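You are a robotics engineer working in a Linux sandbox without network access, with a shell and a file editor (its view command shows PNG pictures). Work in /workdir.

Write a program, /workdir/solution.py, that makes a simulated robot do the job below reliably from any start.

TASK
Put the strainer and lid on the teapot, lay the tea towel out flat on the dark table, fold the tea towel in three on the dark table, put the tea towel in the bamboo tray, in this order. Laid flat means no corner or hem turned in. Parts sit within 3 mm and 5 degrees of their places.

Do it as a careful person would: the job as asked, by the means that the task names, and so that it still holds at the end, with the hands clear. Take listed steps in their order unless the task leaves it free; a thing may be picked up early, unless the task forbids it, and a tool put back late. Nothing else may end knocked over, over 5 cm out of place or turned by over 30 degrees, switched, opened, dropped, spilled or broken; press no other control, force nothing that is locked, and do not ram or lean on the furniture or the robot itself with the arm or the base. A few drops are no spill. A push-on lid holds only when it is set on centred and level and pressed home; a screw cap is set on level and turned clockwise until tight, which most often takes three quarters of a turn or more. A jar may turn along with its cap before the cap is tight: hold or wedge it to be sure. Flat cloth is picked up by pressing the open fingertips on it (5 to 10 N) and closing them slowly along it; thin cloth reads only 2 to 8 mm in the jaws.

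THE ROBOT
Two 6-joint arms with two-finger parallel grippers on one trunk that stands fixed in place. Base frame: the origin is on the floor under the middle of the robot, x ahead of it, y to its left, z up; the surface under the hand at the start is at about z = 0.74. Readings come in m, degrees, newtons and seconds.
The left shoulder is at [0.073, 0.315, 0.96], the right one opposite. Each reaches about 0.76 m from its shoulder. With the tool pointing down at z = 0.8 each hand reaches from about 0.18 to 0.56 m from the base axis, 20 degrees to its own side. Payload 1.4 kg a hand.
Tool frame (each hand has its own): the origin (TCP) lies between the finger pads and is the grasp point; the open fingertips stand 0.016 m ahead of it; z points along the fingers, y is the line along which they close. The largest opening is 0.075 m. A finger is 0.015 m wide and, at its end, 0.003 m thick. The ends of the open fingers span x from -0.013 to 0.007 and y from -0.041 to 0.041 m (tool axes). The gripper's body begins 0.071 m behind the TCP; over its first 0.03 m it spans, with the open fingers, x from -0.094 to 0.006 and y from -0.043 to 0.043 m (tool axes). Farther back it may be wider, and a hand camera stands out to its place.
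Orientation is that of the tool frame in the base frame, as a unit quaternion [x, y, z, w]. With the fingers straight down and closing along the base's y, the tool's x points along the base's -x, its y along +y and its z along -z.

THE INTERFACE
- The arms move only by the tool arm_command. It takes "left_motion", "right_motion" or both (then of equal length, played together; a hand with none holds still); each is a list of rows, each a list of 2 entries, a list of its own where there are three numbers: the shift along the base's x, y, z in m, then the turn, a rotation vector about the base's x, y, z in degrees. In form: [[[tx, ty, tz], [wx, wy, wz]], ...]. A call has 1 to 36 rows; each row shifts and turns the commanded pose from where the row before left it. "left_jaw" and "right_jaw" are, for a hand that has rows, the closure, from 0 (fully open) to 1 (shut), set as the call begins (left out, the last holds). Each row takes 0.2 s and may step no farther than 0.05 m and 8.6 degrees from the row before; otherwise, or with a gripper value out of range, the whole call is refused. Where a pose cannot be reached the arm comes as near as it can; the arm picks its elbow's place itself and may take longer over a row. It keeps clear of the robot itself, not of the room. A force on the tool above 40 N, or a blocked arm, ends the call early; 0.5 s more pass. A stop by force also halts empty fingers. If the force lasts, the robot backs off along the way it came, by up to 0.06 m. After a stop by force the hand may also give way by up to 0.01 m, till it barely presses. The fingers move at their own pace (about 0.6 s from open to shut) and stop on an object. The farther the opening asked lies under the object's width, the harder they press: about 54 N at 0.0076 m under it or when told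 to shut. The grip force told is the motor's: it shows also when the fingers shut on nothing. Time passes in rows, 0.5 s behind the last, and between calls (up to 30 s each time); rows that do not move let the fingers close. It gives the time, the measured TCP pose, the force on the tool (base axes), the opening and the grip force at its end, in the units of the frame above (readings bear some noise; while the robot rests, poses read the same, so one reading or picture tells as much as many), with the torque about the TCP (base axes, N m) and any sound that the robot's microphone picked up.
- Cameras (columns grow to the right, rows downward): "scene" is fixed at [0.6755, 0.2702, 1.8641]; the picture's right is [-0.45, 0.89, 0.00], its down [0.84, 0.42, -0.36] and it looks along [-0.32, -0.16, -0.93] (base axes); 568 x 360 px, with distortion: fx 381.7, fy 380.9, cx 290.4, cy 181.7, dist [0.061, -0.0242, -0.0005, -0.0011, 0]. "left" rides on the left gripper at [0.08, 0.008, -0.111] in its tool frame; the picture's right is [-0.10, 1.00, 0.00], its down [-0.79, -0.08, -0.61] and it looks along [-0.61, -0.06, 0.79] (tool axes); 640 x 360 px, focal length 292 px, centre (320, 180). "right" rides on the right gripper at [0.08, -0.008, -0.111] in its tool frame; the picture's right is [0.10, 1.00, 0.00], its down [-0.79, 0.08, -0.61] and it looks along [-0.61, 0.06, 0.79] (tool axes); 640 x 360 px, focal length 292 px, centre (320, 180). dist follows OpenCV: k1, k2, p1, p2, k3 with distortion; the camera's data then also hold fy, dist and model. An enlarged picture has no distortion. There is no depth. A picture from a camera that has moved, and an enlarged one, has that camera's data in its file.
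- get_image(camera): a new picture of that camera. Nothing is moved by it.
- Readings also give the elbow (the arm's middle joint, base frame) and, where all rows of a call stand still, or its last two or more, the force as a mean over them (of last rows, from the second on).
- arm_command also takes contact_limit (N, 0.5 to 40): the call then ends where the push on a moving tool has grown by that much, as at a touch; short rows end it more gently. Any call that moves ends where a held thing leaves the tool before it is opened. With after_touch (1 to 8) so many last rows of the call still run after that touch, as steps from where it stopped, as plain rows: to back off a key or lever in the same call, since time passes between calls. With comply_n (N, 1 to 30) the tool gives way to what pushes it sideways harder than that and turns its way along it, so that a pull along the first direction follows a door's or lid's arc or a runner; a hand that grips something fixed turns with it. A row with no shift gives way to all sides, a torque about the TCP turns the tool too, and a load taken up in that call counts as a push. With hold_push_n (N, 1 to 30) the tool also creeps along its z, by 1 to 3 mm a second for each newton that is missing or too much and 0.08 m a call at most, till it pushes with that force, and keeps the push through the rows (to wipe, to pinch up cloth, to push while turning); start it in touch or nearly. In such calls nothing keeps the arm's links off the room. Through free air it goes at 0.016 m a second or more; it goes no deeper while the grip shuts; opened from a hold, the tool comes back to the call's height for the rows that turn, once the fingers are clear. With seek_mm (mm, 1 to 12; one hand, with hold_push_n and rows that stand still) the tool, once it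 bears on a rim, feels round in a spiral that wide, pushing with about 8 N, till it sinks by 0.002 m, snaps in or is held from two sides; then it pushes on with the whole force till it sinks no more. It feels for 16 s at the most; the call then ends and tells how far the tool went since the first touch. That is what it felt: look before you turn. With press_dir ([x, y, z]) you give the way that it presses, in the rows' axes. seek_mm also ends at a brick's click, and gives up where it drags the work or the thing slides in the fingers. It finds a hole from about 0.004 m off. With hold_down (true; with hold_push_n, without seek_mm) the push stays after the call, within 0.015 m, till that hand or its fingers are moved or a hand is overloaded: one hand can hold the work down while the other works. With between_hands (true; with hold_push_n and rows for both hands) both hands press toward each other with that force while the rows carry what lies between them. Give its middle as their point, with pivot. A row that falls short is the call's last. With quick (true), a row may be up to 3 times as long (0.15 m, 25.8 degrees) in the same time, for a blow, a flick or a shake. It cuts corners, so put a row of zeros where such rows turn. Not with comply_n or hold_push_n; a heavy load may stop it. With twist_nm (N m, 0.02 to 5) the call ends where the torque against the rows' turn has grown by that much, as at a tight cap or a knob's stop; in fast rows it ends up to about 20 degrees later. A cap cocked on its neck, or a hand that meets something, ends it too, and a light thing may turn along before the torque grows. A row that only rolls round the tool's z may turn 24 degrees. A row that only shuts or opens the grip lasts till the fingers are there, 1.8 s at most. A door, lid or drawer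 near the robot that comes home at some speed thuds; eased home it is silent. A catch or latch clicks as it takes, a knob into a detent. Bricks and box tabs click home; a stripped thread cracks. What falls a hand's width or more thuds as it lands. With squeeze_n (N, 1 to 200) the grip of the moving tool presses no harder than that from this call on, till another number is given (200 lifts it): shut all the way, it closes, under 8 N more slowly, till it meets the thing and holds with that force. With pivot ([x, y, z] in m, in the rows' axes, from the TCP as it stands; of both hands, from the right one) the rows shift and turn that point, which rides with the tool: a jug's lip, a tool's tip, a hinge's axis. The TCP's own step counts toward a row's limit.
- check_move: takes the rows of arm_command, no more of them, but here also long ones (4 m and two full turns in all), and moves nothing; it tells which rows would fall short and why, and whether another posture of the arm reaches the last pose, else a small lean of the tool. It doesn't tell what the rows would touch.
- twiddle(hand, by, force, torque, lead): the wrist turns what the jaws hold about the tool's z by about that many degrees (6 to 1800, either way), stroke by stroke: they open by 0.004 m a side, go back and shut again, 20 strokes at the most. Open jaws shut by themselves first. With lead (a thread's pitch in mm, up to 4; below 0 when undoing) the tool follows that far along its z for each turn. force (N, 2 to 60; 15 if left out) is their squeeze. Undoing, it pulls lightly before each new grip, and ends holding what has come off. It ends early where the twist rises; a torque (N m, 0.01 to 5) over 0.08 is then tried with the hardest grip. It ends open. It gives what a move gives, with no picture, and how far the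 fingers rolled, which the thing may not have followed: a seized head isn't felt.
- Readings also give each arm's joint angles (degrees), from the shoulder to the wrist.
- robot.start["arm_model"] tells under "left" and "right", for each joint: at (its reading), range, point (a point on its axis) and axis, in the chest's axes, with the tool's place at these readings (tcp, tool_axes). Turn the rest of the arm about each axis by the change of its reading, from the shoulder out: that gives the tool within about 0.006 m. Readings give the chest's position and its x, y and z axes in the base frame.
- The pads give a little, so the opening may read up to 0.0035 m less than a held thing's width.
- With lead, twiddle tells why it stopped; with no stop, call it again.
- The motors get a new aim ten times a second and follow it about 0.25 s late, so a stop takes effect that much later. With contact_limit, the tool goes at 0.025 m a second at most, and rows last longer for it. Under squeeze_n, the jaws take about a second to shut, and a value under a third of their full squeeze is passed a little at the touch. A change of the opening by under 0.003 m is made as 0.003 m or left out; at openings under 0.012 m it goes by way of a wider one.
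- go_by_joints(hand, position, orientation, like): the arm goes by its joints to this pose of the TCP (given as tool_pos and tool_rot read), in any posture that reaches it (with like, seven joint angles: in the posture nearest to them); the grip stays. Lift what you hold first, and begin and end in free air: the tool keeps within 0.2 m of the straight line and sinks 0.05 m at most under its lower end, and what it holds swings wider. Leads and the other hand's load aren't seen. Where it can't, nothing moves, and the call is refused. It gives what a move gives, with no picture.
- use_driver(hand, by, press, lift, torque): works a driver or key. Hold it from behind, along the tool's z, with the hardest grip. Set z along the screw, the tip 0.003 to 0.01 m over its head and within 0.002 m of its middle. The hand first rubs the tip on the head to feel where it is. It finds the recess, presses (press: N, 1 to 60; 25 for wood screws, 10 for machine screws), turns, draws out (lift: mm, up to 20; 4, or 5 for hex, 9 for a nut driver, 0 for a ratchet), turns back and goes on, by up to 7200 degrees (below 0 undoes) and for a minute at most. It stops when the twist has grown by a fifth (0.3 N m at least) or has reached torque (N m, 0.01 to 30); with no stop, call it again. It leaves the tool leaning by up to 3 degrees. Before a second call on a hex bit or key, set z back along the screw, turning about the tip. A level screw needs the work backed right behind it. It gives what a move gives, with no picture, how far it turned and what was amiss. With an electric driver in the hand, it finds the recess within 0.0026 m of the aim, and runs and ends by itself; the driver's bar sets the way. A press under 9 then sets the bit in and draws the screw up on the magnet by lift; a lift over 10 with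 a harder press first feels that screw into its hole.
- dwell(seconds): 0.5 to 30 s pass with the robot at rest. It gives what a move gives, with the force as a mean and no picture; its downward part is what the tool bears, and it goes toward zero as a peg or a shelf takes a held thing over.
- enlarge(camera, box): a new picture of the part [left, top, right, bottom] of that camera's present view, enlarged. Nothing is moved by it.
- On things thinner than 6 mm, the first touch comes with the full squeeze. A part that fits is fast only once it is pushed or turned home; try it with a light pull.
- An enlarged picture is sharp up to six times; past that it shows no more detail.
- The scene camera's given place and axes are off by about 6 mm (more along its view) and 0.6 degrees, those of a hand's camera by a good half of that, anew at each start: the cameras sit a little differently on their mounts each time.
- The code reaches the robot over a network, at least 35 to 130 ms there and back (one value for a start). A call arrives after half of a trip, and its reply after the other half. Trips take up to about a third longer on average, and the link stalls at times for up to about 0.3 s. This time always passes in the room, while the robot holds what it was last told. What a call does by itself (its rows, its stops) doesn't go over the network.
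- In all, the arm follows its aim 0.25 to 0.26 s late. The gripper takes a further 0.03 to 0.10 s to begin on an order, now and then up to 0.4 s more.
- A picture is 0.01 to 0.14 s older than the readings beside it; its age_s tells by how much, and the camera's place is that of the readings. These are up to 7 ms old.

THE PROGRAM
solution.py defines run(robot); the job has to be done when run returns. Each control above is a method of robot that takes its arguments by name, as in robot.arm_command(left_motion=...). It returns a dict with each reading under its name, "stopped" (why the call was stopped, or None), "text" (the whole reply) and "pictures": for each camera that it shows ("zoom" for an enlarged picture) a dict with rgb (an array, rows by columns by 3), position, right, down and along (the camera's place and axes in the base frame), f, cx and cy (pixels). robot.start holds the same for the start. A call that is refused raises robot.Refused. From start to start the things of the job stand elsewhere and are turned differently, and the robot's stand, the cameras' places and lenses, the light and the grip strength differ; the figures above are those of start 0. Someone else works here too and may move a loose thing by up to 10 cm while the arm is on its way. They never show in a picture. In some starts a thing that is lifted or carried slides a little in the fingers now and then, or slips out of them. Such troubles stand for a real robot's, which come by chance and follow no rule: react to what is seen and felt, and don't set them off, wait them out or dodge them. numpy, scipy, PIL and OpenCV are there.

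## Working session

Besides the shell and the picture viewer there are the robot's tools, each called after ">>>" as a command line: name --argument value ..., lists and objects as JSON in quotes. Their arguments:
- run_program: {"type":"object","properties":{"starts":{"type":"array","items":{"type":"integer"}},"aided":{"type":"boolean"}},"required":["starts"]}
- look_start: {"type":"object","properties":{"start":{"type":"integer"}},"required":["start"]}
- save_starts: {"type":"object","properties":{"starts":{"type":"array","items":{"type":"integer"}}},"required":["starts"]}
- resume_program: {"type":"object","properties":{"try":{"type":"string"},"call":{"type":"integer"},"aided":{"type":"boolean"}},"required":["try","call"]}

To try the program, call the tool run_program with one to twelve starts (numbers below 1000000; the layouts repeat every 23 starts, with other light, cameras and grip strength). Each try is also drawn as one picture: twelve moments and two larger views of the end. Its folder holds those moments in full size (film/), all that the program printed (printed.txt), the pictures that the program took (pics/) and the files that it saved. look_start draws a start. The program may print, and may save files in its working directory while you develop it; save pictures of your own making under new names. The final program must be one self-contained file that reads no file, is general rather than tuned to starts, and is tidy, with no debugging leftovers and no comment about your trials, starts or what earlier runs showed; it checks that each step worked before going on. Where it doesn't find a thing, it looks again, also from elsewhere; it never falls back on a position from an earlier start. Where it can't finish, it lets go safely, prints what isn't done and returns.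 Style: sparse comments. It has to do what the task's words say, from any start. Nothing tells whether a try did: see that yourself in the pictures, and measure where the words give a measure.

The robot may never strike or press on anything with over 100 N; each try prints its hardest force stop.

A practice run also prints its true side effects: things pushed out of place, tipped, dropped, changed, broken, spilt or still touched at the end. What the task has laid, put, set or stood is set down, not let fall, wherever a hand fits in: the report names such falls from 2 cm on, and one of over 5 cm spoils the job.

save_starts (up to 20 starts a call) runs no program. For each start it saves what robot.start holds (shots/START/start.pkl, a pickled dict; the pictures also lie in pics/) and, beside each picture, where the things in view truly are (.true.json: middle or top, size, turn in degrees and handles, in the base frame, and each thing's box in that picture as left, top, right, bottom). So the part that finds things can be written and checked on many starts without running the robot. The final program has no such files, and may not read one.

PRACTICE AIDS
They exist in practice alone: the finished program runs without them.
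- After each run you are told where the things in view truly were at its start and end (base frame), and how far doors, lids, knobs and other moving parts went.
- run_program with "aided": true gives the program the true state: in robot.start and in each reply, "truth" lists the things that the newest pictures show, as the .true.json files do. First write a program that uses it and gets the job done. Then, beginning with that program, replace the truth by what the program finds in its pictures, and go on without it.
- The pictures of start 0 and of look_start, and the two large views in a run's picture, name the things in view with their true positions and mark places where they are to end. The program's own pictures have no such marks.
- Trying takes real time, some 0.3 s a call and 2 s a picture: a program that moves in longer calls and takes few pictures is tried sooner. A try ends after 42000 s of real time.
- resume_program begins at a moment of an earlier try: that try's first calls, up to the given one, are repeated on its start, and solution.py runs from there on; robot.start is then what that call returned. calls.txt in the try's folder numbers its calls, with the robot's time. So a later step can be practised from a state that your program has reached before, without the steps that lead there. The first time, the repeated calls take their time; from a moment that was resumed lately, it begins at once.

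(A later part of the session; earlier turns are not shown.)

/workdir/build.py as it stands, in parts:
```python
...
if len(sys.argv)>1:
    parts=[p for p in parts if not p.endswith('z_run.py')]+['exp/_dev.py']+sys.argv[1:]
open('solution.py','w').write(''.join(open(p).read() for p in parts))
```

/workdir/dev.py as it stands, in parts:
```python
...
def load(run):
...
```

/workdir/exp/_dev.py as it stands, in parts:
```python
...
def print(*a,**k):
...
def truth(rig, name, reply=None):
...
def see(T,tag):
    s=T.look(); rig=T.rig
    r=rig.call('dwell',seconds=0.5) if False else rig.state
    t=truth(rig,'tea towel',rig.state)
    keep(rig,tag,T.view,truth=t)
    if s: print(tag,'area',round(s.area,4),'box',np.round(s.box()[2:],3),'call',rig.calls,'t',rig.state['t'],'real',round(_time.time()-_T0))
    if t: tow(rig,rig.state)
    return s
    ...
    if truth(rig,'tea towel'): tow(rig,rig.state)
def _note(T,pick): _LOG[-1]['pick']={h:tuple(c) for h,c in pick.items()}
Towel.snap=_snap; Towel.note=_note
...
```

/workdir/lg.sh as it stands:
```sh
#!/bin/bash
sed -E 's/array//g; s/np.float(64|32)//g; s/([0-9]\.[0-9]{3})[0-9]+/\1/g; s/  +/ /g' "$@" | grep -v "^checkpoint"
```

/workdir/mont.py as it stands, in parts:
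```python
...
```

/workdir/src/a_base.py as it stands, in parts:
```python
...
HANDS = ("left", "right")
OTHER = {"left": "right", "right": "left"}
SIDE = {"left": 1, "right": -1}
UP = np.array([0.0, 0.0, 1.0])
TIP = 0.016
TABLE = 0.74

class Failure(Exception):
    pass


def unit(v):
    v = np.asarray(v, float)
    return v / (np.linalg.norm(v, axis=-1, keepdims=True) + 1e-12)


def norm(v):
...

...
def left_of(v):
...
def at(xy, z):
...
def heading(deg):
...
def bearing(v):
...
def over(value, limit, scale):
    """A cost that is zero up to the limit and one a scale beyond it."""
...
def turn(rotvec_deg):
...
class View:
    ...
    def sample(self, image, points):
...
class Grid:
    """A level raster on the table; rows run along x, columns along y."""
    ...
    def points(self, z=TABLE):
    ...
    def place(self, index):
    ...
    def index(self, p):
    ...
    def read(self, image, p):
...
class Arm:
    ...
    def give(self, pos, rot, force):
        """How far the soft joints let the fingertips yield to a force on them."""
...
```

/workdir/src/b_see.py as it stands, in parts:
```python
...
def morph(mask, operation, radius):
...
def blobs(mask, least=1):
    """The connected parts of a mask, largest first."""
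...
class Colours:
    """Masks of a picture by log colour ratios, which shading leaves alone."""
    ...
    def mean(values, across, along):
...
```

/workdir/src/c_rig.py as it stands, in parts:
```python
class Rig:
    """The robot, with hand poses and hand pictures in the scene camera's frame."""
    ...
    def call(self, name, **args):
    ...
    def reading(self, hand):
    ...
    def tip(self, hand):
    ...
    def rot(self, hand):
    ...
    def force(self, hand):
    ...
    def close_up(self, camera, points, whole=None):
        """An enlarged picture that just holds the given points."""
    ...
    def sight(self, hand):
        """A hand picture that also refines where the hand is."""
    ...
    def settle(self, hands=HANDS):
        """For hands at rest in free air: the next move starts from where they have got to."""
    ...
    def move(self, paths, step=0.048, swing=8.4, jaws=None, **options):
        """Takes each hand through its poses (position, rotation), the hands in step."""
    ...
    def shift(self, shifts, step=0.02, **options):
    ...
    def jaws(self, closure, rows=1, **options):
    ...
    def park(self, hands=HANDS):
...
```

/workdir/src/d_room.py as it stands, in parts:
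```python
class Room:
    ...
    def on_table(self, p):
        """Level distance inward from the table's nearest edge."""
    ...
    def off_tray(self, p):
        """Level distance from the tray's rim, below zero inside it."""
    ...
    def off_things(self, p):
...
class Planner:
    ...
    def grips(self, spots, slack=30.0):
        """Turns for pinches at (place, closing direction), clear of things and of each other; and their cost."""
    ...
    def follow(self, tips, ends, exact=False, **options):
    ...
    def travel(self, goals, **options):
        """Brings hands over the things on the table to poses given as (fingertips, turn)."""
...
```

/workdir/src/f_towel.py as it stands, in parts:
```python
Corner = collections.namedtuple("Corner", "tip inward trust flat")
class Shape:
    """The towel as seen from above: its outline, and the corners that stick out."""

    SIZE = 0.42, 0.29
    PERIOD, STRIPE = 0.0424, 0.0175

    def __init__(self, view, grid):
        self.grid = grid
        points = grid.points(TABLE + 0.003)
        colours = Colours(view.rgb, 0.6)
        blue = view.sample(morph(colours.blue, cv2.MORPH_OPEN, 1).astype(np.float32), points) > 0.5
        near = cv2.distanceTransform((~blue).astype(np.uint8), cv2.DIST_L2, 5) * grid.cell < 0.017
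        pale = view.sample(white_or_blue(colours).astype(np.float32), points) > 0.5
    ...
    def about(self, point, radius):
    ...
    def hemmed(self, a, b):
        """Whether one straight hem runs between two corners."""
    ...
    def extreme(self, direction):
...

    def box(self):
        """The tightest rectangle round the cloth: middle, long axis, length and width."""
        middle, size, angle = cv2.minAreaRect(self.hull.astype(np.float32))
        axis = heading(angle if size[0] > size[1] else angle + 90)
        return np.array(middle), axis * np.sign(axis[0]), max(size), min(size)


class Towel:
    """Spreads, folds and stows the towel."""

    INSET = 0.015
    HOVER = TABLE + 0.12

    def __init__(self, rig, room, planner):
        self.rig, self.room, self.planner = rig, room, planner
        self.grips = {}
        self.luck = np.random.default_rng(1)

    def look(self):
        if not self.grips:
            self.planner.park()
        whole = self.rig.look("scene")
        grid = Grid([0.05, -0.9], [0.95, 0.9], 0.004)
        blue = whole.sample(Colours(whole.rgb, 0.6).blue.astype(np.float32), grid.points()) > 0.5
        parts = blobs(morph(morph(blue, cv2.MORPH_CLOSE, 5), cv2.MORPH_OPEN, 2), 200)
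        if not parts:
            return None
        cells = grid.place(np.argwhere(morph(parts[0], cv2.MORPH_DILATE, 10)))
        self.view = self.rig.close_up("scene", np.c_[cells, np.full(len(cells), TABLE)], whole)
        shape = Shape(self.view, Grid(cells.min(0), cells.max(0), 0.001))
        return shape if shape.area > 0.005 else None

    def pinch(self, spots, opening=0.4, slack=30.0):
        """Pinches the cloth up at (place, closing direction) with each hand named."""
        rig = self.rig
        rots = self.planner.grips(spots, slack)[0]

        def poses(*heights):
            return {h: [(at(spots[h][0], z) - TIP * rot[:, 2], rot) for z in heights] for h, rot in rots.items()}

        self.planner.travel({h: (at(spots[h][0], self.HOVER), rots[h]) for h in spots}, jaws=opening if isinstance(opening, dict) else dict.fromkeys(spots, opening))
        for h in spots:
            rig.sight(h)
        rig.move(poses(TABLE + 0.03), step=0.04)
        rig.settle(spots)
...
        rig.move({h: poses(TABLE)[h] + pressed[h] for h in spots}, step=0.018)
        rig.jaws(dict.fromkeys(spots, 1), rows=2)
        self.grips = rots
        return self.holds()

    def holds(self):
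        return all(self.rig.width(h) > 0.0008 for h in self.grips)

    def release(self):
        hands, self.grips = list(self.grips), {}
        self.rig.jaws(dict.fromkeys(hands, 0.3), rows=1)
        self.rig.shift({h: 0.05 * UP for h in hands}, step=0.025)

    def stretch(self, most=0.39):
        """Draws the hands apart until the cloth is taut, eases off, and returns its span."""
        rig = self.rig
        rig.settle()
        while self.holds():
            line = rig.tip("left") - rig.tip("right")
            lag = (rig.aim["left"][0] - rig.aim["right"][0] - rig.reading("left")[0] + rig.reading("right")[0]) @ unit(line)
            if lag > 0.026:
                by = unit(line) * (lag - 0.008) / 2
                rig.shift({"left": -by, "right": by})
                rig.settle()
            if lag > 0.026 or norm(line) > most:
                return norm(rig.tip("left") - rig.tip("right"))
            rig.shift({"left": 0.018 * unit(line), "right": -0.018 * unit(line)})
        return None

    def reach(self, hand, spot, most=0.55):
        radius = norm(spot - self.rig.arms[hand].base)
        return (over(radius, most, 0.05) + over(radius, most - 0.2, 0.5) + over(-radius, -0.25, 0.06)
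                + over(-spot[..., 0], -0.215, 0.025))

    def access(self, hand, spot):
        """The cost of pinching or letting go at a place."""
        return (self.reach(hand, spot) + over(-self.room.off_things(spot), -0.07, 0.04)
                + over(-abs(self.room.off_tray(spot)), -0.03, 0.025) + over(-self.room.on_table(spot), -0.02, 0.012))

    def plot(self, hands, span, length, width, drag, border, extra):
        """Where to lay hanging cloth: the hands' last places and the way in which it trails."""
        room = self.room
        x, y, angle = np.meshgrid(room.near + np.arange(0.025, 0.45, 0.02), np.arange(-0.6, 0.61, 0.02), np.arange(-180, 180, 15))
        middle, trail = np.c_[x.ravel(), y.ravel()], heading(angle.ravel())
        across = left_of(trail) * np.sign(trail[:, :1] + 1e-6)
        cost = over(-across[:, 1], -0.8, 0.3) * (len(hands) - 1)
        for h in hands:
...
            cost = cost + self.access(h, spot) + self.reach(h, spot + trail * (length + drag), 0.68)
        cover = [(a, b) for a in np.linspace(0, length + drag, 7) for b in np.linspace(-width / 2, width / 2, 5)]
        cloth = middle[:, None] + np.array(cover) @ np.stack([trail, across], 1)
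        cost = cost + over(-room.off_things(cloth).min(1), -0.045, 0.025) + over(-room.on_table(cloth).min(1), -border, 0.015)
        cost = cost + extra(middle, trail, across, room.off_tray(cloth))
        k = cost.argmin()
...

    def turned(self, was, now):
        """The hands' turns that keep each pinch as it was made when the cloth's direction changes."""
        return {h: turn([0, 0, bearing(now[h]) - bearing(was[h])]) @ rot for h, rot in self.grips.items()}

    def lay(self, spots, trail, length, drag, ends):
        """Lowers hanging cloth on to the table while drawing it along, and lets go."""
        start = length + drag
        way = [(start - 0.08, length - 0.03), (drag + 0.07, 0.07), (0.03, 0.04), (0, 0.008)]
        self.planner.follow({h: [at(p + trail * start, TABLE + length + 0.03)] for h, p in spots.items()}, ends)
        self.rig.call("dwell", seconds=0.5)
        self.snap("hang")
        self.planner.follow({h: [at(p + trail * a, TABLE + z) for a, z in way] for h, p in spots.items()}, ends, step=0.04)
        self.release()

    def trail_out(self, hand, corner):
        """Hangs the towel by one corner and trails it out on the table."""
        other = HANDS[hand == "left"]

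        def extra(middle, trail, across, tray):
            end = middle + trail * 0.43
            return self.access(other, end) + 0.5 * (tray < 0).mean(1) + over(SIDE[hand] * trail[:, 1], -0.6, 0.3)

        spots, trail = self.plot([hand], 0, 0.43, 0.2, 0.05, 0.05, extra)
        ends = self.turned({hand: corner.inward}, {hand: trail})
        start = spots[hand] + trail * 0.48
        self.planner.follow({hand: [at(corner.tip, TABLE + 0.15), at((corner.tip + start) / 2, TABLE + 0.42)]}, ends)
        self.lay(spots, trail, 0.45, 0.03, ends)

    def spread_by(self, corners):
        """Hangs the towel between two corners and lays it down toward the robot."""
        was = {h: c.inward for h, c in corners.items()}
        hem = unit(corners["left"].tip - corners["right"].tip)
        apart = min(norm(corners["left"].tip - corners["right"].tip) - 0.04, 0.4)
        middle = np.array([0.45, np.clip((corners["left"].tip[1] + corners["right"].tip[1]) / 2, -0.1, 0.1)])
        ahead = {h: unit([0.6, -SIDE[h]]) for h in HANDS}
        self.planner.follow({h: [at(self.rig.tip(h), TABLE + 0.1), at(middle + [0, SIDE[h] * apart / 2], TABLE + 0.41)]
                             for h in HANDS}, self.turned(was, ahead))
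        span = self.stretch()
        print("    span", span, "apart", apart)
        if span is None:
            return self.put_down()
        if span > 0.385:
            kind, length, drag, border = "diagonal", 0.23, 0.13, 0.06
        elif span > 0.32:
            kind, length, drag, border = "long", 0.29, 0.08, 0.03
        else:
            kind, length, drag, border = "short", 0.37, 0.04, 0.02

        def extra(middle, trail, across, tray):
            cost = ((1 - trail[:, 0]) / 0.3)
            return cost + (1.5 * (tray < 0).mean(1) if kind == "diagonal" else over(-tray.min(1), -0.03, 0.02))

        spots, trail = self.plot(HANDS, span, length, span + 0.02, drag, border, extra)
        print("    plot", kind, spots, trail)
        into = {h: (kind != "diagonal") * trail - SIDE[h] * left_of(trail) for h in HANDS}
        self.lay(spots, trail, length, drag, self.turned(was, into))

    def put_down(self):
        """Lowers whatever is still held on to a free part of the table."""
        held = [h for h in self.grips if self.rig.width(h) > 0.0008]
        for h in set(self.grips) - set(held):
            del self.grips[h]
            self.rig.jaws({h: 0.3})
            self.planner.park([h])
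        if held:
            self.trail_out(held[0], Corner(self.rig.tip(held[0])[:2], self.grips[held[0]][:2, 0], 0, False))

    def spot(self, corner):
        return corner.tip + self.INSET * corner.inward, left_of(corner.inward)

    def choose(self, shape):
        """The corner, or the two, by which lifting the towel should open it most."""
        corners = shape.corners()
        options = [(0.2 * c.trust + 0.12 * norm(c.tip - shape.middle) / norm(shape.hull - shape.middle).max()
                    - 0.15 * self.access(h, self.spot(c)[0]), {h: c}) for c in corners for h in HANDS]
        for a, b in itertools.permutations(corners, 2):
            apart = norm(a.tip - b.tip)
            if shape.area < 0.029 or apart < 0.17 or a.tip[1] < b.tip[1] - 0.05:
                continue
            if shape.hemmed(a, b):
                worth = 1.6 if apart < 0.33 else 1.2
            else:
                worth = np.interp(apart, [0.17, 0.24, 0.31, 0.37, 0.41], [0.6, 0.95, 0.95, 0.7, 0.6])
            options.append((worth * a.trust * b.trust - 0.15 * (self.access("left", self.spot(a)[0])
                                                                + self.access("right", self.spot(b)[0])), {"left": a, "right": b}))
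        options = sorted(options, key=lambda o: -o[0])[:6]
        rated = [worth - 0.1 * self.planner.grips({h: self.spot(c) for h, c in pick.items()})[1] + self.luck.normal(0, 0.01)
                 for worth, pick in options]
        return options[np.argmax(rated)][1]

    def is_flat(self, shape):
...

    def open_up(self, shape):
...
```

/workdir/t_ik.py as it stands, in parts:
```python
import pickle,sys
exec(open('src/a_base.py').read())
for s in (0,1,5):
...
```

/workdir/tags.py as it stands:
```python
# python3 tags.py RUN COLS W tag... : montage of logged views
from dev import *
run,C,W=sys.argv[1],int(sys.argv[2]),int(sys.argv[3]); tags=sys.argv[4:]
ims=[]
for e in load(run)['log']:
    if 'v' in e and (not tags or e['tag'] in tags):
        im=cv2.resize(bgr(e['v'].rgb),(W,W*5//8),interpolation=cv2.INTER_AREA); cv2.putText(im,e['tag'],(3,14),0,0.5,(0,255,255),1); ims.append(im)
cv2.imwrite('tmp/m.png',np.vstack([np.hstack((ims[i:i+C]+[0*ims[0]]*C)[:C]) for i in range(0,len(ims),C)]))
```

```bash
cd /workdir && ./lg.sh runs/016_start9/log.txt | cut -c1-200; grep -E "STOP|!!" runs/016_start9/moves.txt | cut -c1-400; python3 tags.py 016_start9 4 400
```

```text
s0 area 0.121 box [0.426 0.307] call 3 t 298.3 real 1692
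 towel [[0.637, -0.162, 0.744], [0.672, 0.13, 0.741], [0.268, 0.173, 0.756], [0.231, -0.103, 0.74]] open 0.97 top 0.756 sides [0.294 0.407 0.279 0.41 ] diag [0.499 0.499]
pinch True [0.002, 0.001]
held area 0.109 box [0.384 0.367] call 12 t 309.6 real 1761
 towel [[0.528, -0.156, 0.744], [0.572, 0.133, 0.741], [0.225, 0.176, 0.874], [0.2, -0.1, 0.866]] open 0.79 top 0.881 sides [0.292 0.374 0.277 0.354] diag [0.468 0.456]
s1 area 0.075 box [0.307 0.257] call 18 t 318.9 real 1836
 towel [[0.527, -0.156, 0.744], [0.572, 0.133, 0.741], [0.397, 0.164, 0.754], [0.355, -0.118, 0.75]] open 0.61 top 0.758 sides [0.292 0.178 0.285 0.176] diag [0.346 0.332]
pinch False [0.0, 0.002]
s1 area 0.073 box [0.306 0.253] call 29 t 335.8 real 1934
 towel [[0.538, -0.15, 0.741], [0.572, 0.135, 0.741], [0.399, 0.165, 0.757], [0.363, -0.117, 0.75]] open 0.59 top 0.757 sides [0.287 0.176 0.284 0.178] diag [0.345 0.328]
pinch False [0.0, 0.002]
s1 area 0.073 box [0.306 0.253] call 40 t 356.8 real 2059
 towel [[0.541, -0.151, 0.742], [0.578, 0.138, 0.741], [0.399, 0.165, 0.758], [0.371, -0.117, 0.75]] open 0.6 top 0.758 sides [0.291 0.182 0.283 0.174] diag [0.347 0.329]
pinch True [0.003, 0.002]
[f2] t=374.5 real=2187 | l: [0.347 0.146 0.781] F=[ 4. -3. -0.] w=2.7 gf=6.9 | r: [ 0.317 -0.098 0.781] F=[-2. -2. 2.] w=2.0 gf=50.5
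 towel [[0.33, -0.106, 0.779], [0.358, 0.164, 0.762], [0.367, 0.165, 0.75], [0.354, -0.105, 0.744]] open 0.24 top 0.779 sides [0.272 0.015 0.27 0.042] diag [0.275 0.27 ]
s2 area 0.031 box [0.312 0.104] call 53 t 380.2 real 2210
 towel [[0.358, -0.119, 0.755], [0.379, 0.165, 0.756], [0.381, 0.169, 0.754], [0.355, -0.106, 0.744]] open 0.26 top 0.765 sides [0.285 0.005 0.276 0.017] diag [0.289 0.272]
pinch True 0.003 -5.0
[l1] t=393.8 real=2282 | r: [ 0.356 -0.111 0.827] F=[ 1. 1. -3.] w=3.1 gf=15.3
 towel [[0.35, -0.102, 0.842], [0.379, 0.139, 0.753], [0.384, 0.152, 0.755], [0.35, -0.121, 0.761]] open 0.24 top 0.842 sides [0.259 0.014 0.275 0.083] diag [0.271 0.262]
[l2] t=396.6 real=2304 | r: [ 0.36 -0. 1.082] F=[ 0. -0. -2.] w=3.1 gf=15.4
 towel [[0.351, 0.003, 1.093], [0.337, 0.074, 0.822], [0.407, 0.091, 0.748], [0.43, -0.022, 0.83]] open 0.1 top 1.093 sides [0.28 0.103 0.141 0.276] diag [0.36 0.134]
[over] t=402.3 real=2339 | r: [ 0.632 -0.363 1.069] F=[-4. 1. -2.] w=3.1 gf=15.5
 towel [[0.621, -0.351, 1.077], [0.685, -0.333, 0.799], [0.596, -0.199, 0.742], [0.566, -0.425, 0.771]] open 0.14 top 1.077 sides [0.286 0.171 0.23 0.32 ] diag [0.369 0.153]
[down] t=406.1 real=2367 | r: [ 0.341 -0.367 0.773] F=[2. 1. 3.] w=3.1 gf=15.1
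 towel [[0.342, -0.353, 0.786], [0.583, -0.352, 0.777], [0.614, -0.225, 0.78], [0.544, -0.438, 0.749]] open 0.33 top 0.793 sides [0.241 0.131 0.226 0.222] diag [0.301 0.098]
s3 area 0.043 box [0.334 0.183] call 74 t 410.8 real 2384
 towel [[0.316, -0.359, 0.769], [0.585, -0.349, 0.772], [0.614, -0.225, 0.779], [0.544, -0.438, 0.748]] open 0.35 top 0.79 sides [0.269 0.128 0.226 0.242] diag [0.327 0.101]
8 n=3 dt=1.1 | l tip=[0.282 0.147 0.739] lag=[ -7.   4. -12.] z=[ 0.1 -0.1 -1. ] F=[ 0. -4. 18.] w=41.1/0 | r tip=[ 0.253 -0.109  0.738] lag=[ -3.  -5. -10.] z=[ 0. -0. -1.] F=[ 0. -0.  4.] w=41.5/0  !!right hand out of reach, approached as far as the arm can: row 3 (row 3: the arm would meet the robot's body; short by 0.009 m and 0.0 degrees)
```

View /workdir/tmp/m.png

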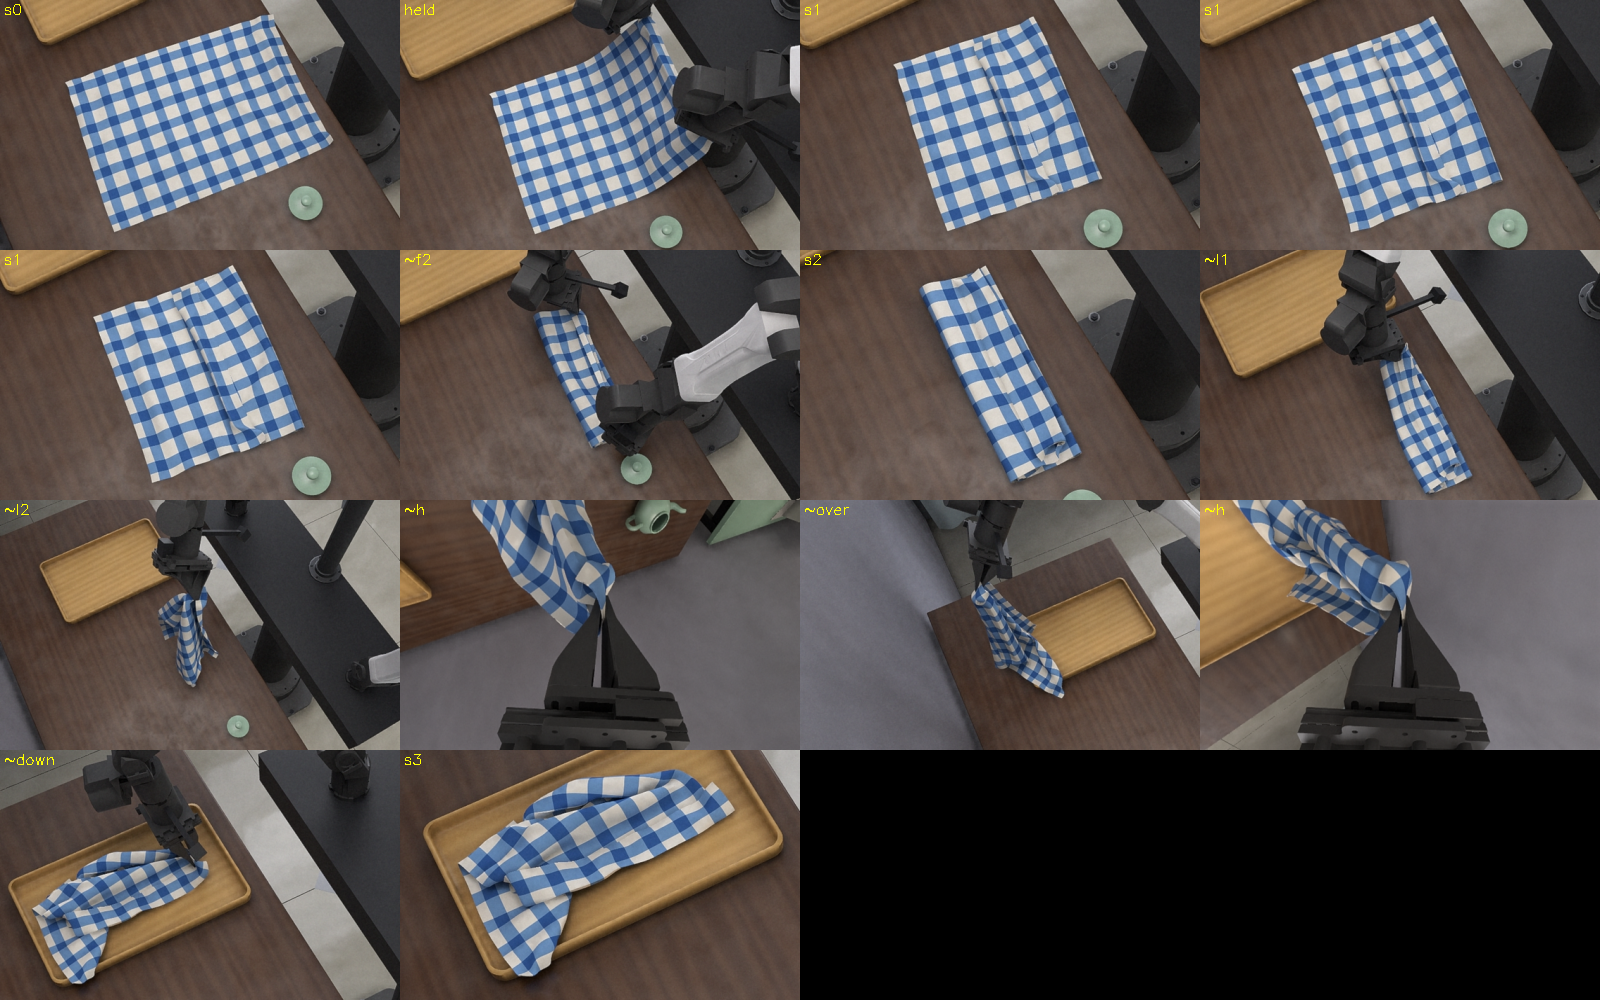

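```bash
cd /workdir
sed -E 's/ +/ /g' runs/016_start9/moves.txt | grep -E "^(2[2-4]|3[3-5]|4[4-6]|5[7-9]) " | cut -c1-230; ls runs/016_start9/pics | grep -E "left.png" | tr '\n' ' '; python3 - <<'E'
from dev import *
d=pickle.load(open('runs/016_start9/ck_s1.pkl','rb'))
for h in HANDS:
    D=d['rig']['drift'][h][2]
    for p,e,s in list(zip(D['poses'],D['errors'],D['spreads']))[-5:]: print(h,p[0].round(0),e.round(1),np.sqrt(np.diag(s)).round(1))
E
```

```text
22 n=3 dt=2.9 | l tip=[0.555 0.11 0.771] lag=[ 1. 1. -2.] z=[ 0.3 0.1 -0.9] F=[-4. 2. 0.] w=41.5/0 | r tip=[ 0.515 -0.147 0.775] lag=[ 0. 1. -5.] z=[ 0. -0. -1.] F=[2. 1. 1.] w=41.1/0 
23 n=4 dt=1.4 | l tip=[0.561 0.109 0.743] lag=[-21. 7. -34.] z=[ 0.4 0.1 -0.9] F=[-5. 2. 13.] w=41.5/0 | r tip=[ 0.517 -0.146 0.739] lag=[-13. -5. -25.] z=[ 0. 0. -1.] F=[7. 1. 9.] w=41.1/1 
24 n=2 dt=1.9 | l tip=[0.561 0.113 0.742] lag=[-21. 4. -33.] z=[ 0.4 0.1 -0.9] F=[-2. 1. 10.] w=0.0/40 | r tip=[ 0.514 -0.146 0.738] lag=[-10. -5. -24.] z=[ 0. 0. -1.] F=[2. 0. 8.] w=2.0/50 
33 n=3 dt=3.1 | l tip=[0.558 0.113 0.769] lag=[-1. 1. 0.] z=[ 0.3 0.1 -0.9] F=[-14. 7. 2.] w=41.1/0 | r tip=[ 0.532 -0.138 0.781] lag=[ -5. -1. -11.] z=[ 0. 0. -1.] F=[-3. -1. 1.] w=40.8/0 
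34 n=5 dt=1.6 | l tip=[0.559 0.112 0.743] lag=[-19. 7. -34.] z=[ 0.4 0.1 -0.9] F=[ 8. -3. 8.] w=41.1/0 | r tip=[ 0.527 -0.138 0.739] lag=[-10. -5. -26.] z=[ 0. 0. -1.] F=[10. 1. 10.] w=40.8/0 
35 n=2 dt=5.8 | l tip=[0.562 0.114 0.742] lag=[-22. 6. -33.] z=[ 0.4 0.1 -0.9] F=[ 0. 0. 10.] w=0.0/39 | r tip=[ 0.523 -0.139 0.738] lag=[ -7. -4. -25.] z=[ 0. 0. -1.] F=[ 3. -0. 10.] w=2.7/10 
44 n=3 dt=3.3 | l tip=[0.564 0.112 0.772] lag=[-1. 2. -2.] z=[ 0.3 0.1 -0.9] F=[-3. 2. 1.] w=41.5/0 | r tip=[ 0.524 -0.145 0.775] lag=[ 5. 4. -5.] z=[-0. -0. -1.] F=[-8. -2. 3.] w=41.1/0 
45 n=5 dt=1.6 | l tip=[0.566 0.116 0.744] lag=[-20. 4. -35.] z=[ 0.4 0.1 -0.9] F=[ 7. -4. 10.] w=41.5/0 | r tip=[ 0.528 -0.142 0.738] lag=[ -9. -4. -26.] z=[ 0. 0. -1.] F=[ 8. 1. 11.] w=41.1/1 
46 n=2 dt=5.8 | l tip=[0.572 0.105 0.744] lag=[-26. 14. -34.] z=[ 0.4 0.1 -0.9] F=[-3. 0. 10.] w=3.1/8 | r tip=[ 0.527 -0.136 0.738] lag=[ -8. -9. -25.] z=[ 0. 0. -1.] F=[-3. -1. 10.] w=2.0/52 
57 n=3 dt=1.1 | r tip=[ 0.358 -0.121 0.738] lag=[ -5. -5. -15.] z=[ 0. 0. -1.] F=[ 5. 1. 10.] w=49.0/0 
58 n=2 dt=5.8 | r tip=[ 0.358 -0.119 0.739] lag=[ -5. -6. -16.] z=[ 0. 0. -1.] F=[ 1. -0. 10.] w=3.4/17 
59 n=4 dt=1.3 | r tip=[ 0.357 -0.109 0.811] lag=[3. 1. 8.] z=[ 0.1 0.1 -1. ] F=[ 1. 1. -3.] w=3.1/15 
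247_left.png 262_left.png 274_left.png 286_left.png left [ 37.  17. 108.  57.  89.  56.] [-0.9 -3.   4.  -0.8 -9.7 -0.8] [2.3 0.6 0.6 2.  5.8 1.9]
left [ 19.  22. 103.  58.  89. -71.] [ -0.3  -2.8   3.9   6.4 -11.1  -1.5] [0.5 0.3 0.2 1.2 2.3 1.4]
left [ 34.   9. 119.  55.  89.  14.] [ -0.7  -3.    3.7   0.  -11.5  -1.1] [0.6 0.5 0.4 1.3 2.7 2.3]
left [ 34.   5. 122.  46.  86.  20.] [ -1.   -2.7   3.9   0.6 -14.1   0.1] [0.5 0.4 0.3 1.2 2.4 1.7]
left [ 21.  61.  35.  72. 102. -37.] [ -1.3  -3.1   3.8   3.1 -19.2   1.5] [0.3 0.3 0.2 1.  2.1 1.1]
right [24. 29. 91. 59. 91. 60.] [ -1.5  -0.2   0.    3.4 -13.1  -3.3] [0.5 0.3 0.2 1.1 2.3 1.4]
right [ 44.  16. 110.  53.  92.  -1.] [ -1.6  -0.5   0.1   8.7 -13.   -3.6] [0.7 0.6 0.3 1.4 2.9 2. ]
right [ 42.  11. 115.  53.  91.  32.] [ -1.4  -0.5   0.3   7.2 -14.4  -3.5] [0.7 0.5 0.3 1.3 3.  1.9]
right [15. 55. 48. 77. 91. 70.] [ -1.3   0.7   0.1   4.5 -10.2  -1.7] [0.3 0.3 0.2 1.1 2.1 1.1]
right [15. 63. 34. 83. 92. 65.] [ -1.3   0.5   0.1   3.2 -11.5  -2.5] [0.3 0.3 0.2 1.1 2.1 1.1]
```

```bash
cd /workdir
python3 - <<'E'
p='src/f_towel.py'; s=open(p).read()
a=s.index('class Towel:')
head=s[:a].replace("    SIZE = 0.42, 0.29\n","")
head=head.replace('''    def box(self):''','''    def ends(self, axis):
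        """The left and the right corner at the end to which the axis points."""
        return {h: self.extreme(axis + SIDE[h] * left_of(axis) * np.sign(axis[0])) for h in HANDS}

    def faults(self):
        """For cloth that lies nearly flat, the corners that are turned in; None if it is far from flat."""
        _, axis, length, width = self.box()
        if self.area < 0.112 or not (0.395 < length < 0.445 and 0.28 < width < 0.325):
            return None
        good = [c.tip for c in self.corners() if c.flat]
        ways = [unit(a * axis + b * left_of(axis)) for a in (1, -1) for b in (1, -1)]
        faults = [Corner(self.extreme(way), -way, 0, False) for way in ways
                  if not any(norm(self.extreme(way) - tip) < 0.01 for tip in good)]
        return faults if faults or self.area > 0.96 * cv2.contourArea(self.hull.astype(np.float32)) else None

    def box(self):''')
open('src/e_shape.py','w').write(head.rstrip('\n')+'\n')
open(p,'w').write('''

class Towel:
    """Spreads, folds and stows the towel."""

    HOVER = TABLE + 0.12
    THIRD = 0.133

    def __init__(self, rig, room, planner):
        self.rig, self.room, self.planner = rig, room, planner
        self.grips, self.missed = {}, []
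        self.luck = np.random.default_rng(1)

    def look(self):
        if not self.grips:
            self.planner.park()
        whole = self.rig.look("scene")
        grid = Grid([0.05, -0.9], [0.95, 0.9], 0.004)
        blue = whole.sample(Colours(whole.rgb, 0.6).blue.astype(np.float32), grid.points()) > 0.5
        parts = blobs(morph(morph(blue, cv2.MORPH_CLOSE, 5), cv2.MORPH_OPEN, 2), 200)
        if not parts:
            return None
        cells = grid.place(np.argwhere(morph(parts[0], cv2.MORPH_DILATE, 10)))
        view = self.rig.close_up("scene", np.c_[cells, np.full(len(cells), TABLE)], whole)
        shape = Shape(view, Grid(cells.min(0), cells.max(0), 0.001))
        return shape if shape.area > 0.005 else None

    def spot(self, corner):
        """Where to pinch a corner, and the way in which the fingers close."""
        tries = sum(norm(corner.tip - p) < 0.04 for p in self.missed)
        return corner.tip + (0.016 + 0.004 * min(tries, 3)) * corner.inward, left_of(corner.inward)

    def pinch(self, spots, closure=0.5, slack=30.0, least=0.0008):
        """Pinches the cloth up at (place, closing direction) with each hand named; lets go if one misses."""
        rig = self.rig
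        rots = self.planner.grips(spots, slack)[0]

        def poses(z):
            return {h: [(at(spots[h][0], z) - TIP * rot[:, 2], rot)] for h, rot in rots.items()}

        self.planner.travel({h: (at(spots[h][0], self.HOVER), rots[h]) for h in spots}, jaws=dict.fromkeys(spots, closure))
        for h in spots:
            rig.sight(h)
        rig.move(poses(TABLE + 0.03), step=0.04)
        rig.settle(spots)
        pressed = {h: [(pos - rig.arms[h].give(pos, rot, 6 * UP), rot)] for h, [(pos, rot)] in poses(TABLE - 0.006).items()}
        rig.move({h: poses(TABLE)[h] + pressed[h] for h in spots}, step=0.018)
        rig.jaws(dict.fromkeys(spots, 1), rows=2)
        self.grips = rots
        missed = [spots[h][0] for h in spots if rig.width(h) < least]
        self.missed = self.missed + missed if missed else []
        if missed:
            self.release()
        return not missed

    def holds(self):
        return all(self.rig.width(h) > 0.0005 for h in self.grips)

    def release(self):
        hands, self.grips = list(self.grips), {}
        self.rig.jaws(dict.fromkeys(hands, 0.3))
        self.rig.settle(hands)
        self.rig.shift({h: 0.05 * UP for h in hands}, step=0.025)

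    def carry(self, tips, ends, **options):
        """Takes the held cloth along a path, going on after a stop unless it has slipped."""
        for _ in range(3):
            stopped = self.planner.follow(tips, ends, **options)
            if not self.holds():
                break
            gaps = np.max([norm(np.array(points) - self.rig.tip(h)) for h, points in tips.items()], 0)
            if not stopped or gaps[-1] < 0.02:
                return
            tips = {h: points[min(gaps.argmin() + 1, len(points) - 1):] for h, points in tips.items()}
        raise Mishap

    def put_down(self):
        """Lowers whatever is still held and lets go."""
        rig = self.rig
        for h in [h for h in self.grips if rig.width(h) <= 0.0005]:
            del self.grips[h]
            rig.jaws({h: 0.3})
        if self.grips:
            spots = self.plot(list(self.grips), 0.2 * (len(self.grips) - 1), 0.2, 0.2, 0.1, range(-90, 91, 30))[0]
            idle = [h for h in HANDS if h not in self.grips]
            if idle:
                self.planner.park(idle)
            self.planner.follow({h: [at(p, max(rig.tip(h)[2], TABLE + 0.1)), at(p, TABLE + 0.02)] for h, p in spots.items()}, self.grips)
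            self.release()

    def stretch(self):
        """Draws the hands apart until the cloth is taut, eases off, and returns its span."""
        rig = self.rig
        rig.settle()
        while self.holds():
            line = rig.tip("left") - rig.tip("right")
            lag = (rig.aim["left"][0] - rig.aim["right"][0] - rig.reading("left")[0] + rig.reading("right")[0]) @ unit(line)
            if lag > 0.026:
                by = unit(line) * (lag - 0.004) / 2
                rig.shift({"left": -by, "right": by})
                rig.settle()
            if lag > 0.026 or norm(line) > 0.42 or rig.shift({h: SIDE[h] * 0.018 * unit(line) for h in HANDS}):
                return norm(rig.tip("left") - rig.tip("right"))
        raise Mishap

    def reach(self, hand, spot, most=0.52):
        radius = norm(spot - self.rig.arms[hand].base)
        return (over(radius, most, 0.06) + over(radius, most - 0.2, 0.5) + over(-radius, -0.25, 0.06)
                + over(-spot[..., 0], -0.26, 0.025))

    def access(self, hand, spot):
        """The cost of pinching or letting go at a place."""
        return (self.reach(hand, spot) + over(-self.room.off_things(spot), -0.07, 0.04)
                + over(-abs(self.room.off_tray(spot)), -0.03, 0.025) + over(-self.room.on_table(spot), -0.02, 0.012))

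    def plot(self, hands, span, run, width, border, angles, extra=None, throw=0.0):
        """Where to lay hanging cloth: the hands' last places and the way in which it trails."""
        room = self.room
        x, y, angle = np.meshgrid(room.near + np.arange(0.025, 0.4, 0.015), np.arange(-0.6, 0.61, 0.015), list(angles))
        middle, trail = np.c_[x.ravel(), y.ravel()], heading(angle.ravel())
        across = left_of(trail)
        cost = 0
        for h in hands:
            spot = middle + SIDE[h] * span / 2 * across
            cost = cost + self.access(h, spot) + self.reach(h, spot + trail * (run - throw), 0.68)
        keep = np.argsort(cost)[:6000]
        middle, trail, across, cost = middle[keep], trail[keep], across[keep], cost[keep]
        cover = [(a, b) for a in np.linspace(0, run, 9) for b in np.linspace(-width / 2, width / 2, 5)]
        cloth = middle[:, None] + np.array(cover) @ np.stack([trail, across], 1)
        cost = cost + over(-room.off_things(cloth).min(1), -0.045, 0.025) + over(-room.on_table(cloth).min(1), -border, 0.015)
        k = (cost + (extra(middle, trail, room.off_tray(cloth)) if extra else 0)).argmin()
        return {h: middle[k] + SIDE[h] * span / 2 * across[k] for h in hands}, trail[k]

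    def flat_plot(self, span):
        """The place for laying the towel flat by a short hem."""
        def extra(middle, trail, tray):
            return (1 - trail[:, 0]) / 0.03 + over(-tray.min(1), -0.04, 0.02)

        return self.plot(HANDS, span, 0.47, 0.3, 0.04, range(-12, 13, 4), extra, throw=0.08)

    def turned(self, was, now):
        """The hands' turns that keep each pinch as it was made when the cloth's direction changes."""
        return {h: turn([0, 0, bearing(now[h]) - bearing(was[h])]) @ rot for h, rot in self.grips.items()}

    def sweep(self, spots, trail, way, ends, **options):
        """Carries the cloth through points given by distance along the trail and height."""
        self.carry({h: [at(p + trail * a, TABLE + z) for a, z in way] for h, p in spots.items()}, ends, **options)

    def lay(self, spots, trail, length, drag, ends, floor=0.0):
        """Lowers hanging cloth while drawing it along, and lets go."""
        self.sweep(spots, trail, [(length + drag, length + 0.03 + floor)], ends)
        self.rig.call("dwell", seconds=0.8)
        way = np.array([(length + drag - 0.08, length - 0.03), (drag + 0.07, 0.07), (0.03, 0.04), (0, 0.008)])
        self.sweep(spots, trail, way + [0, floor], ends, step=0.04)
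        self.release()

    def cast(self, spots, trail, ends):
        """Swings the hanging towel out beyond the hands' reach and draws it back flat."""
        self.sweep(spots, trail, [(0.08, 0.42)], ends)
        self.rig.call("dwell", seconds=0.8)
        far = min(max(a for a in np.arange(0.2, 0.401, 0.01) if a < 0.21 or norm(p + a * trail - self.rig.arms[h].base) < 0.7)
                  for h, p in spots.items())
        self.sweep(spots, trail, [(far, 0.41), (far - 0.08, 0.3), (0.2, 0.1)], ends, step=0.13, swing=25, quick=True)
        self.sweep(spots, trail, [(0.03, 0.04), (0, 0.008)], ends, step=0.04)
        self.release()

    def trail_out(self, hand, corner):
        """Hangs the towel by one corner and trails it out on the table."""
        def extra(middle, trail, tray):
            return self.access(OTHER[hand], middle + trail * 0.47) + 0.5 * (tray < 0).mean(1)

        spots, trail = self.plot([hand], 0, 0.5, 0.2, 0.05, -SIDE[hand] * np.arange(45, 136, 15), extra)
        ends = self.turned({hand: corner.inward}, {hand: trail})
        start = spots[hand] + trail * 0.5
        self.carry({hand: [at(corner.tip, TABLE + 0.15), at((corner.tip + start) / 2, TABLE + 0.45)]}, ends)
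        self.lay(spots, trail, 0.47, 0.03, ends)

    def spread_by(self, corners):
        """Hangs the towel between two corners and lays it down toward the robot."""
        was = {h: c.inward for h, c in corners.items()}
        spots, trail = self.flat_plot(min(norm(corners["left"].tip - corners["right"].tip) - 0.05, 0.27))
        apart = min(norm(corners["left"].tip - corners["right"].tip) - 0.05, 0.38)
        middle = (spots["left"] + spots["right"]) / 2 + 0.1 * trail
        self.carry({h: [at(self.rig.tip(h), TABLE + 0.1), at(middle + [0, SIDE[h] * apart / 2], TABLE + 0.42)] for h in HANDS},
                   self.turned(was, {h: [0.8, -SIDE[h]] for h in HANDS}))
        span = self.stretch()
        if span < 0.33:
            spots, trail = self.flat_plot(span)
            return self.cast(spots, trail, self.turned(was, {h: trail - SIDE[h] * left_of(trail) for h in HANDS}))
        length, drag, square = (0.23, 0.13, 0) if span > 0.415 else (0.29, 0.08, 1)
        spots, trail = self.plot(HANDS, span, length + drag, span + 0.03, 0.06, range(-30, 31, 10),
                                 lambda middle, trail, tray: (1 - trail[:, 0]) / 0.3 + 2 * (tray < 0).mean(1))
        self.lay(spots, trail, length, drag, self.turned(was, {h: square * trail - SIDE[h] * left_of(trail) for h in HANDS}))

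    def options(self, shape):
        """Corners for one hand or for both, with how much lifting them should open the towel."""
        corners = shape.corners()
        corners = [c._replace(trust=max(c.trust, 0.8)) if any(norm(c.tip - d.tip) > 0.44 for d in corners) else c for c in corners]
        extent = norm(shape.hull - shape.middle).max()
        for h in HANDS:
            edge = shape.outline[self.access(h, shape.outline).argmin()]
            for c in corners + [Corner(edge, unit(shape.about(edge, 0.04).mean(0) - edge), 0, False)]:
                yield (0.2 * c.trust + 0.1 * norm(c.tip - shape.middle) / extent) * np.interp(shape.area, [0.035, 0.06], [1, 0.3]), {h: c}
        for a, b in itertools.permutations(corners, 2):
            apart = norm(a.tip - b.tip)
            if shape.area < 0.027 or apart < 0.19 or a.tip[1] < b.tip[1] - 0.08:
                continue
            if shape.hemmed(a, b):
                worth = 1.6 if apart < 0.33 else 1.1
            else:
                diagonal = np.interp(shape.area, [0.045, 0.06], [0.75, 0.2])
                worth = np.interp(apart, [0.19, 0.24, 0.31, 0.35, 0.42, 0.44], [0.4, 1, 1, 0.75, 0.75, diagonal])
            behind = (shape.middle - a.tip) @ left_of(unit(a.tip - b.tip))
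            yield worth * a.trust * b.trust * np.interp(behind, [0, 0.06], [1, 0.6]), {"left": a, "right": b}

    def choose(self, shape):
        def burden(pick):
            return sum(0.15 * self.access(h, self.spot(c)[0]) + 0.1 * sum(norm(c.tip - p) < 0.04 for p in self.missed)
                       for h, c in pick.items())

        options = sorted(((worth - burden(pick), pick) for worth, pick in self.options(shape)), key=lambda o: -o[0])[:6]
        return max(options, key=lambda o: o[0] + self.luck.normal(0, 0.015)
                   - 0.06 * self.planner.grips({h: self.spot(c) for h, c in o[1].items()})[1])[1]

    def open_up(self, shape):
        pick = self.choose(shape)
        if self.pinch({h: self.spot(c) for h, c in pick.items()}):
            self.spread_by(pick) if len(pick) == 2 else self.trail_out(*pick.popitem())

    def free_corner(self, corner):
        """Lifts the cloth behind a corner that is turned in, so that it springs out."""
        spot = corner.tip + 0.035 * corner.inward
        hand = min(HANDS, key=lambda h: self.access(h, spot))
        if self.pinch({hand: (spot, left_of(corner.inward))}):
            self.sweep({hand: spot}, corner.inward, [(0.015, 0.06), (0.005, 0.035), (0, 0.008)], self.grips, step=0.02)
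            self.release()

    def fold(self, shape):
        """Lifts the near hem and lays the towel back and forth in three layers."""
        axis = shape.box()[1]
        corners = {h: Corner(tip, unit(axis - SIDE[h] * left_of(axis)), 1, True) for h, tip in shape.ends(-axis).items()}
        spots = {h: self.spot(c) for h, c in corners.items()}
        if not self.pinch(spots):
            return False
        half = norm(spots["left"][0] - spots["right"][0]) / 2 - 0.003
        middle = (spots["left"][0] + spots["right"][0]) / 2
        middle = middle + axis * (max(self.room.near, 0.25) + 0.02 - middle[0])
        self.sweep({h: middle + SIDE[h] * half * left_of(axis) for h in HANDS}, axis, [(0.01, 0.06), (0, 0.245)], self.grips, step=0.035)
        shape = self.look()
        if shape is None:
            raise Mishap
        far = shape.ends(axis)
        across = unit(far["left"] - far["right"])
        if abs(norm(far["left"] - far["right"]) - 0.29) > 0.03:
            raise Mishap
        hem = {h: (far["left"] + far["right"]) / 2 + SIDE[h] * half * across for h in HANDS}
        way = [(self.THIRD - 0.01, 0.255), (-0.02, 0.115), (0.02, 0.1), (self.THIRD - 0.04, 0.045), (self.THIRD - 0.011, 0.018)]
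        self.sweep(hem, left_of(across), way, self.grips, step=0.03)
        self.release()
        return True
''')
p='src/a_base.py'; s=open(p).read()
s=s.replace('''class Failure(Exception):
    pass
''','''class Failure(Exception):
    """A step can't be finished."""


class Mishap(Exception):
    """A move went wrong; the step can be tried again."""
''')
open(p,'w').write(s)
p='exp/_dev.py'; s=open(p).read()
s=s.replace("""    s=T.look(); rig=T.rig
""","""    T.tag=tag; s=T.look(); T.tag='~l'; rig=T.rig
""").replace("""    keep(rig,tag,T.view,truth=t)
""","")
s=s.replace("def _note(T,pick)","""_look=Towel.look
def _klook(T):
    cu=T.rig.close_up
    def f(*a):
        v=cu(*a); keep(T.rig,getattr(T,'tag','~l'),v,truth=truth(T.rig,'tea towel',T.rig.state)); return v
    T.rig.close_up=f
    try: return _look(T)
    finally: del T.rig.close_up
Towel.look=_klook
def _wrap(cls,name,after):
    f=getattr(cls,name)
    def g(self,*a,**k):
        r=f(self,*a,**k); after(self,r,*a,**k); return r
    setattr(cls,name,g)
_wrap(Towel,'choose',lambda T,r,s:(_note(T,r),print('    pick',{h[0]:(c.tip.round(2),round(c.trust,2),c.flat) for h,c in r.items()})))
_wrap(Towel,'stretch',lambda T,r:print('    span',round(r,3)))
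_wrap(Towel,'cast',lambda T,r,sp,tr,e:print('    cast',sp,tr))
_jaws=Rig.jaws
def _kjaws(rig,c,**k):
    z0={h:(rig.tip(h)[2],rig.force(h)[2],np.degrees(np.arccos(-rig.rot(h)[2,2])),rig.width(h)) for h in c}
    r=_jaws(rig,c,**k)
    for h in c:
        if c[h]==1: print('    SHUT',h[0],'z=%.3f F=%.0f lean=%.0f open=%.0f'%(*z0[h][:3],z0[h][3]*1000),'w=%.1f'%(rig.width(h)*1000),getattr(rig,'kind',''))
    return r
Rig.jaws=_kjaws
def _note(T,pick)""")
open(p,'w').write(s)
E
cat > t19.py <<'E'
from dev import *
start=pickle.load(open('shots/0/start.pkl','rb'))
def shape(v):
    grid=Grid([0.05,-0.9],[0.95,0.9],0.004)
    blue=v.sample(Colours(v.rgb,0.6).blue.astype(np.float32),grid.points())>0.5
    parts=blobs(morph(morph(blue,cv2.MORPH_CLOSE,5),cv2.MORPH_OPEN,2),200)
    cells=grid.place(np.argwhere(morph(parts[0],cv2.MORPH_DILATE,10)))
    return Shape(v,Grid(cells.min(0),cells.max(0),0.001))
if __name__=='__main__':
  for run in sys.argv[1:]:
    for e in load(run)['log']:
        if e['tag'][0]=='s' and e.get('truth') and e['truth']['lies_open']>.85:
            s=shape(e['v']); f=s.faults(); c=np.array(e['truth']['own_corners'])
            print(run,e['tag'],e['truth']['lies_open'],norm(c-np.roll(c,-1,0)).round(3),round(s.area,4),np.round(s.box()[2:],3),None if f is None else [c.tip.round(2) for c in f],round(s.area/cv2.contourArea(s.hull.astype(np.float32)),3))
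E
python3 t19.py 011_start9 010_start5 010_start16 010_start9 010_start2 010_start0 010_start13 | ./lg.sh
```

```text
011_start9 s0 0.93 [0.29 0.352 0.276 0.403] 0.115 [0.41 0.302] [([0.26, 0.14]), ([ 0.26, -0.14])] 0.977
011_start9 s1 0.93 [0.29 0.352 0.276 0.403] 0.112 [0.418 0.301] [([0.31, 0.15]), ([ 0.26, -0.14])] 0.957
011_start9 s3 1.0 [0.291 0.413 0.281 0.402] 0.124 [0.422 0.303] [([ 0.26, -0.12])] 0.989
011_start9 s4 0.97 [0.294 0.407 0.279 0.41 ] 0.121 [0.428 0.305] [([ 0.23, -0.12])] 0.957
010_start5 s5 0.94 [0.282 0.396 0.282 0.397] 0.117 [0.405 0.3 ] [([0.32, 0.09])] 0.985
010_start5 s6 0.94 [0.282 0.396 0.285 0.396] 0.117 [0.404 0.302] [([0.31, 0.09])] 0.983
010_start9 s6 0.93 [0.29 0.352 0.276 0.403] 0.115 [0.409 0.302] [([0.26, 0.14]), ([ 0.26, -0.14])] 0.977
```

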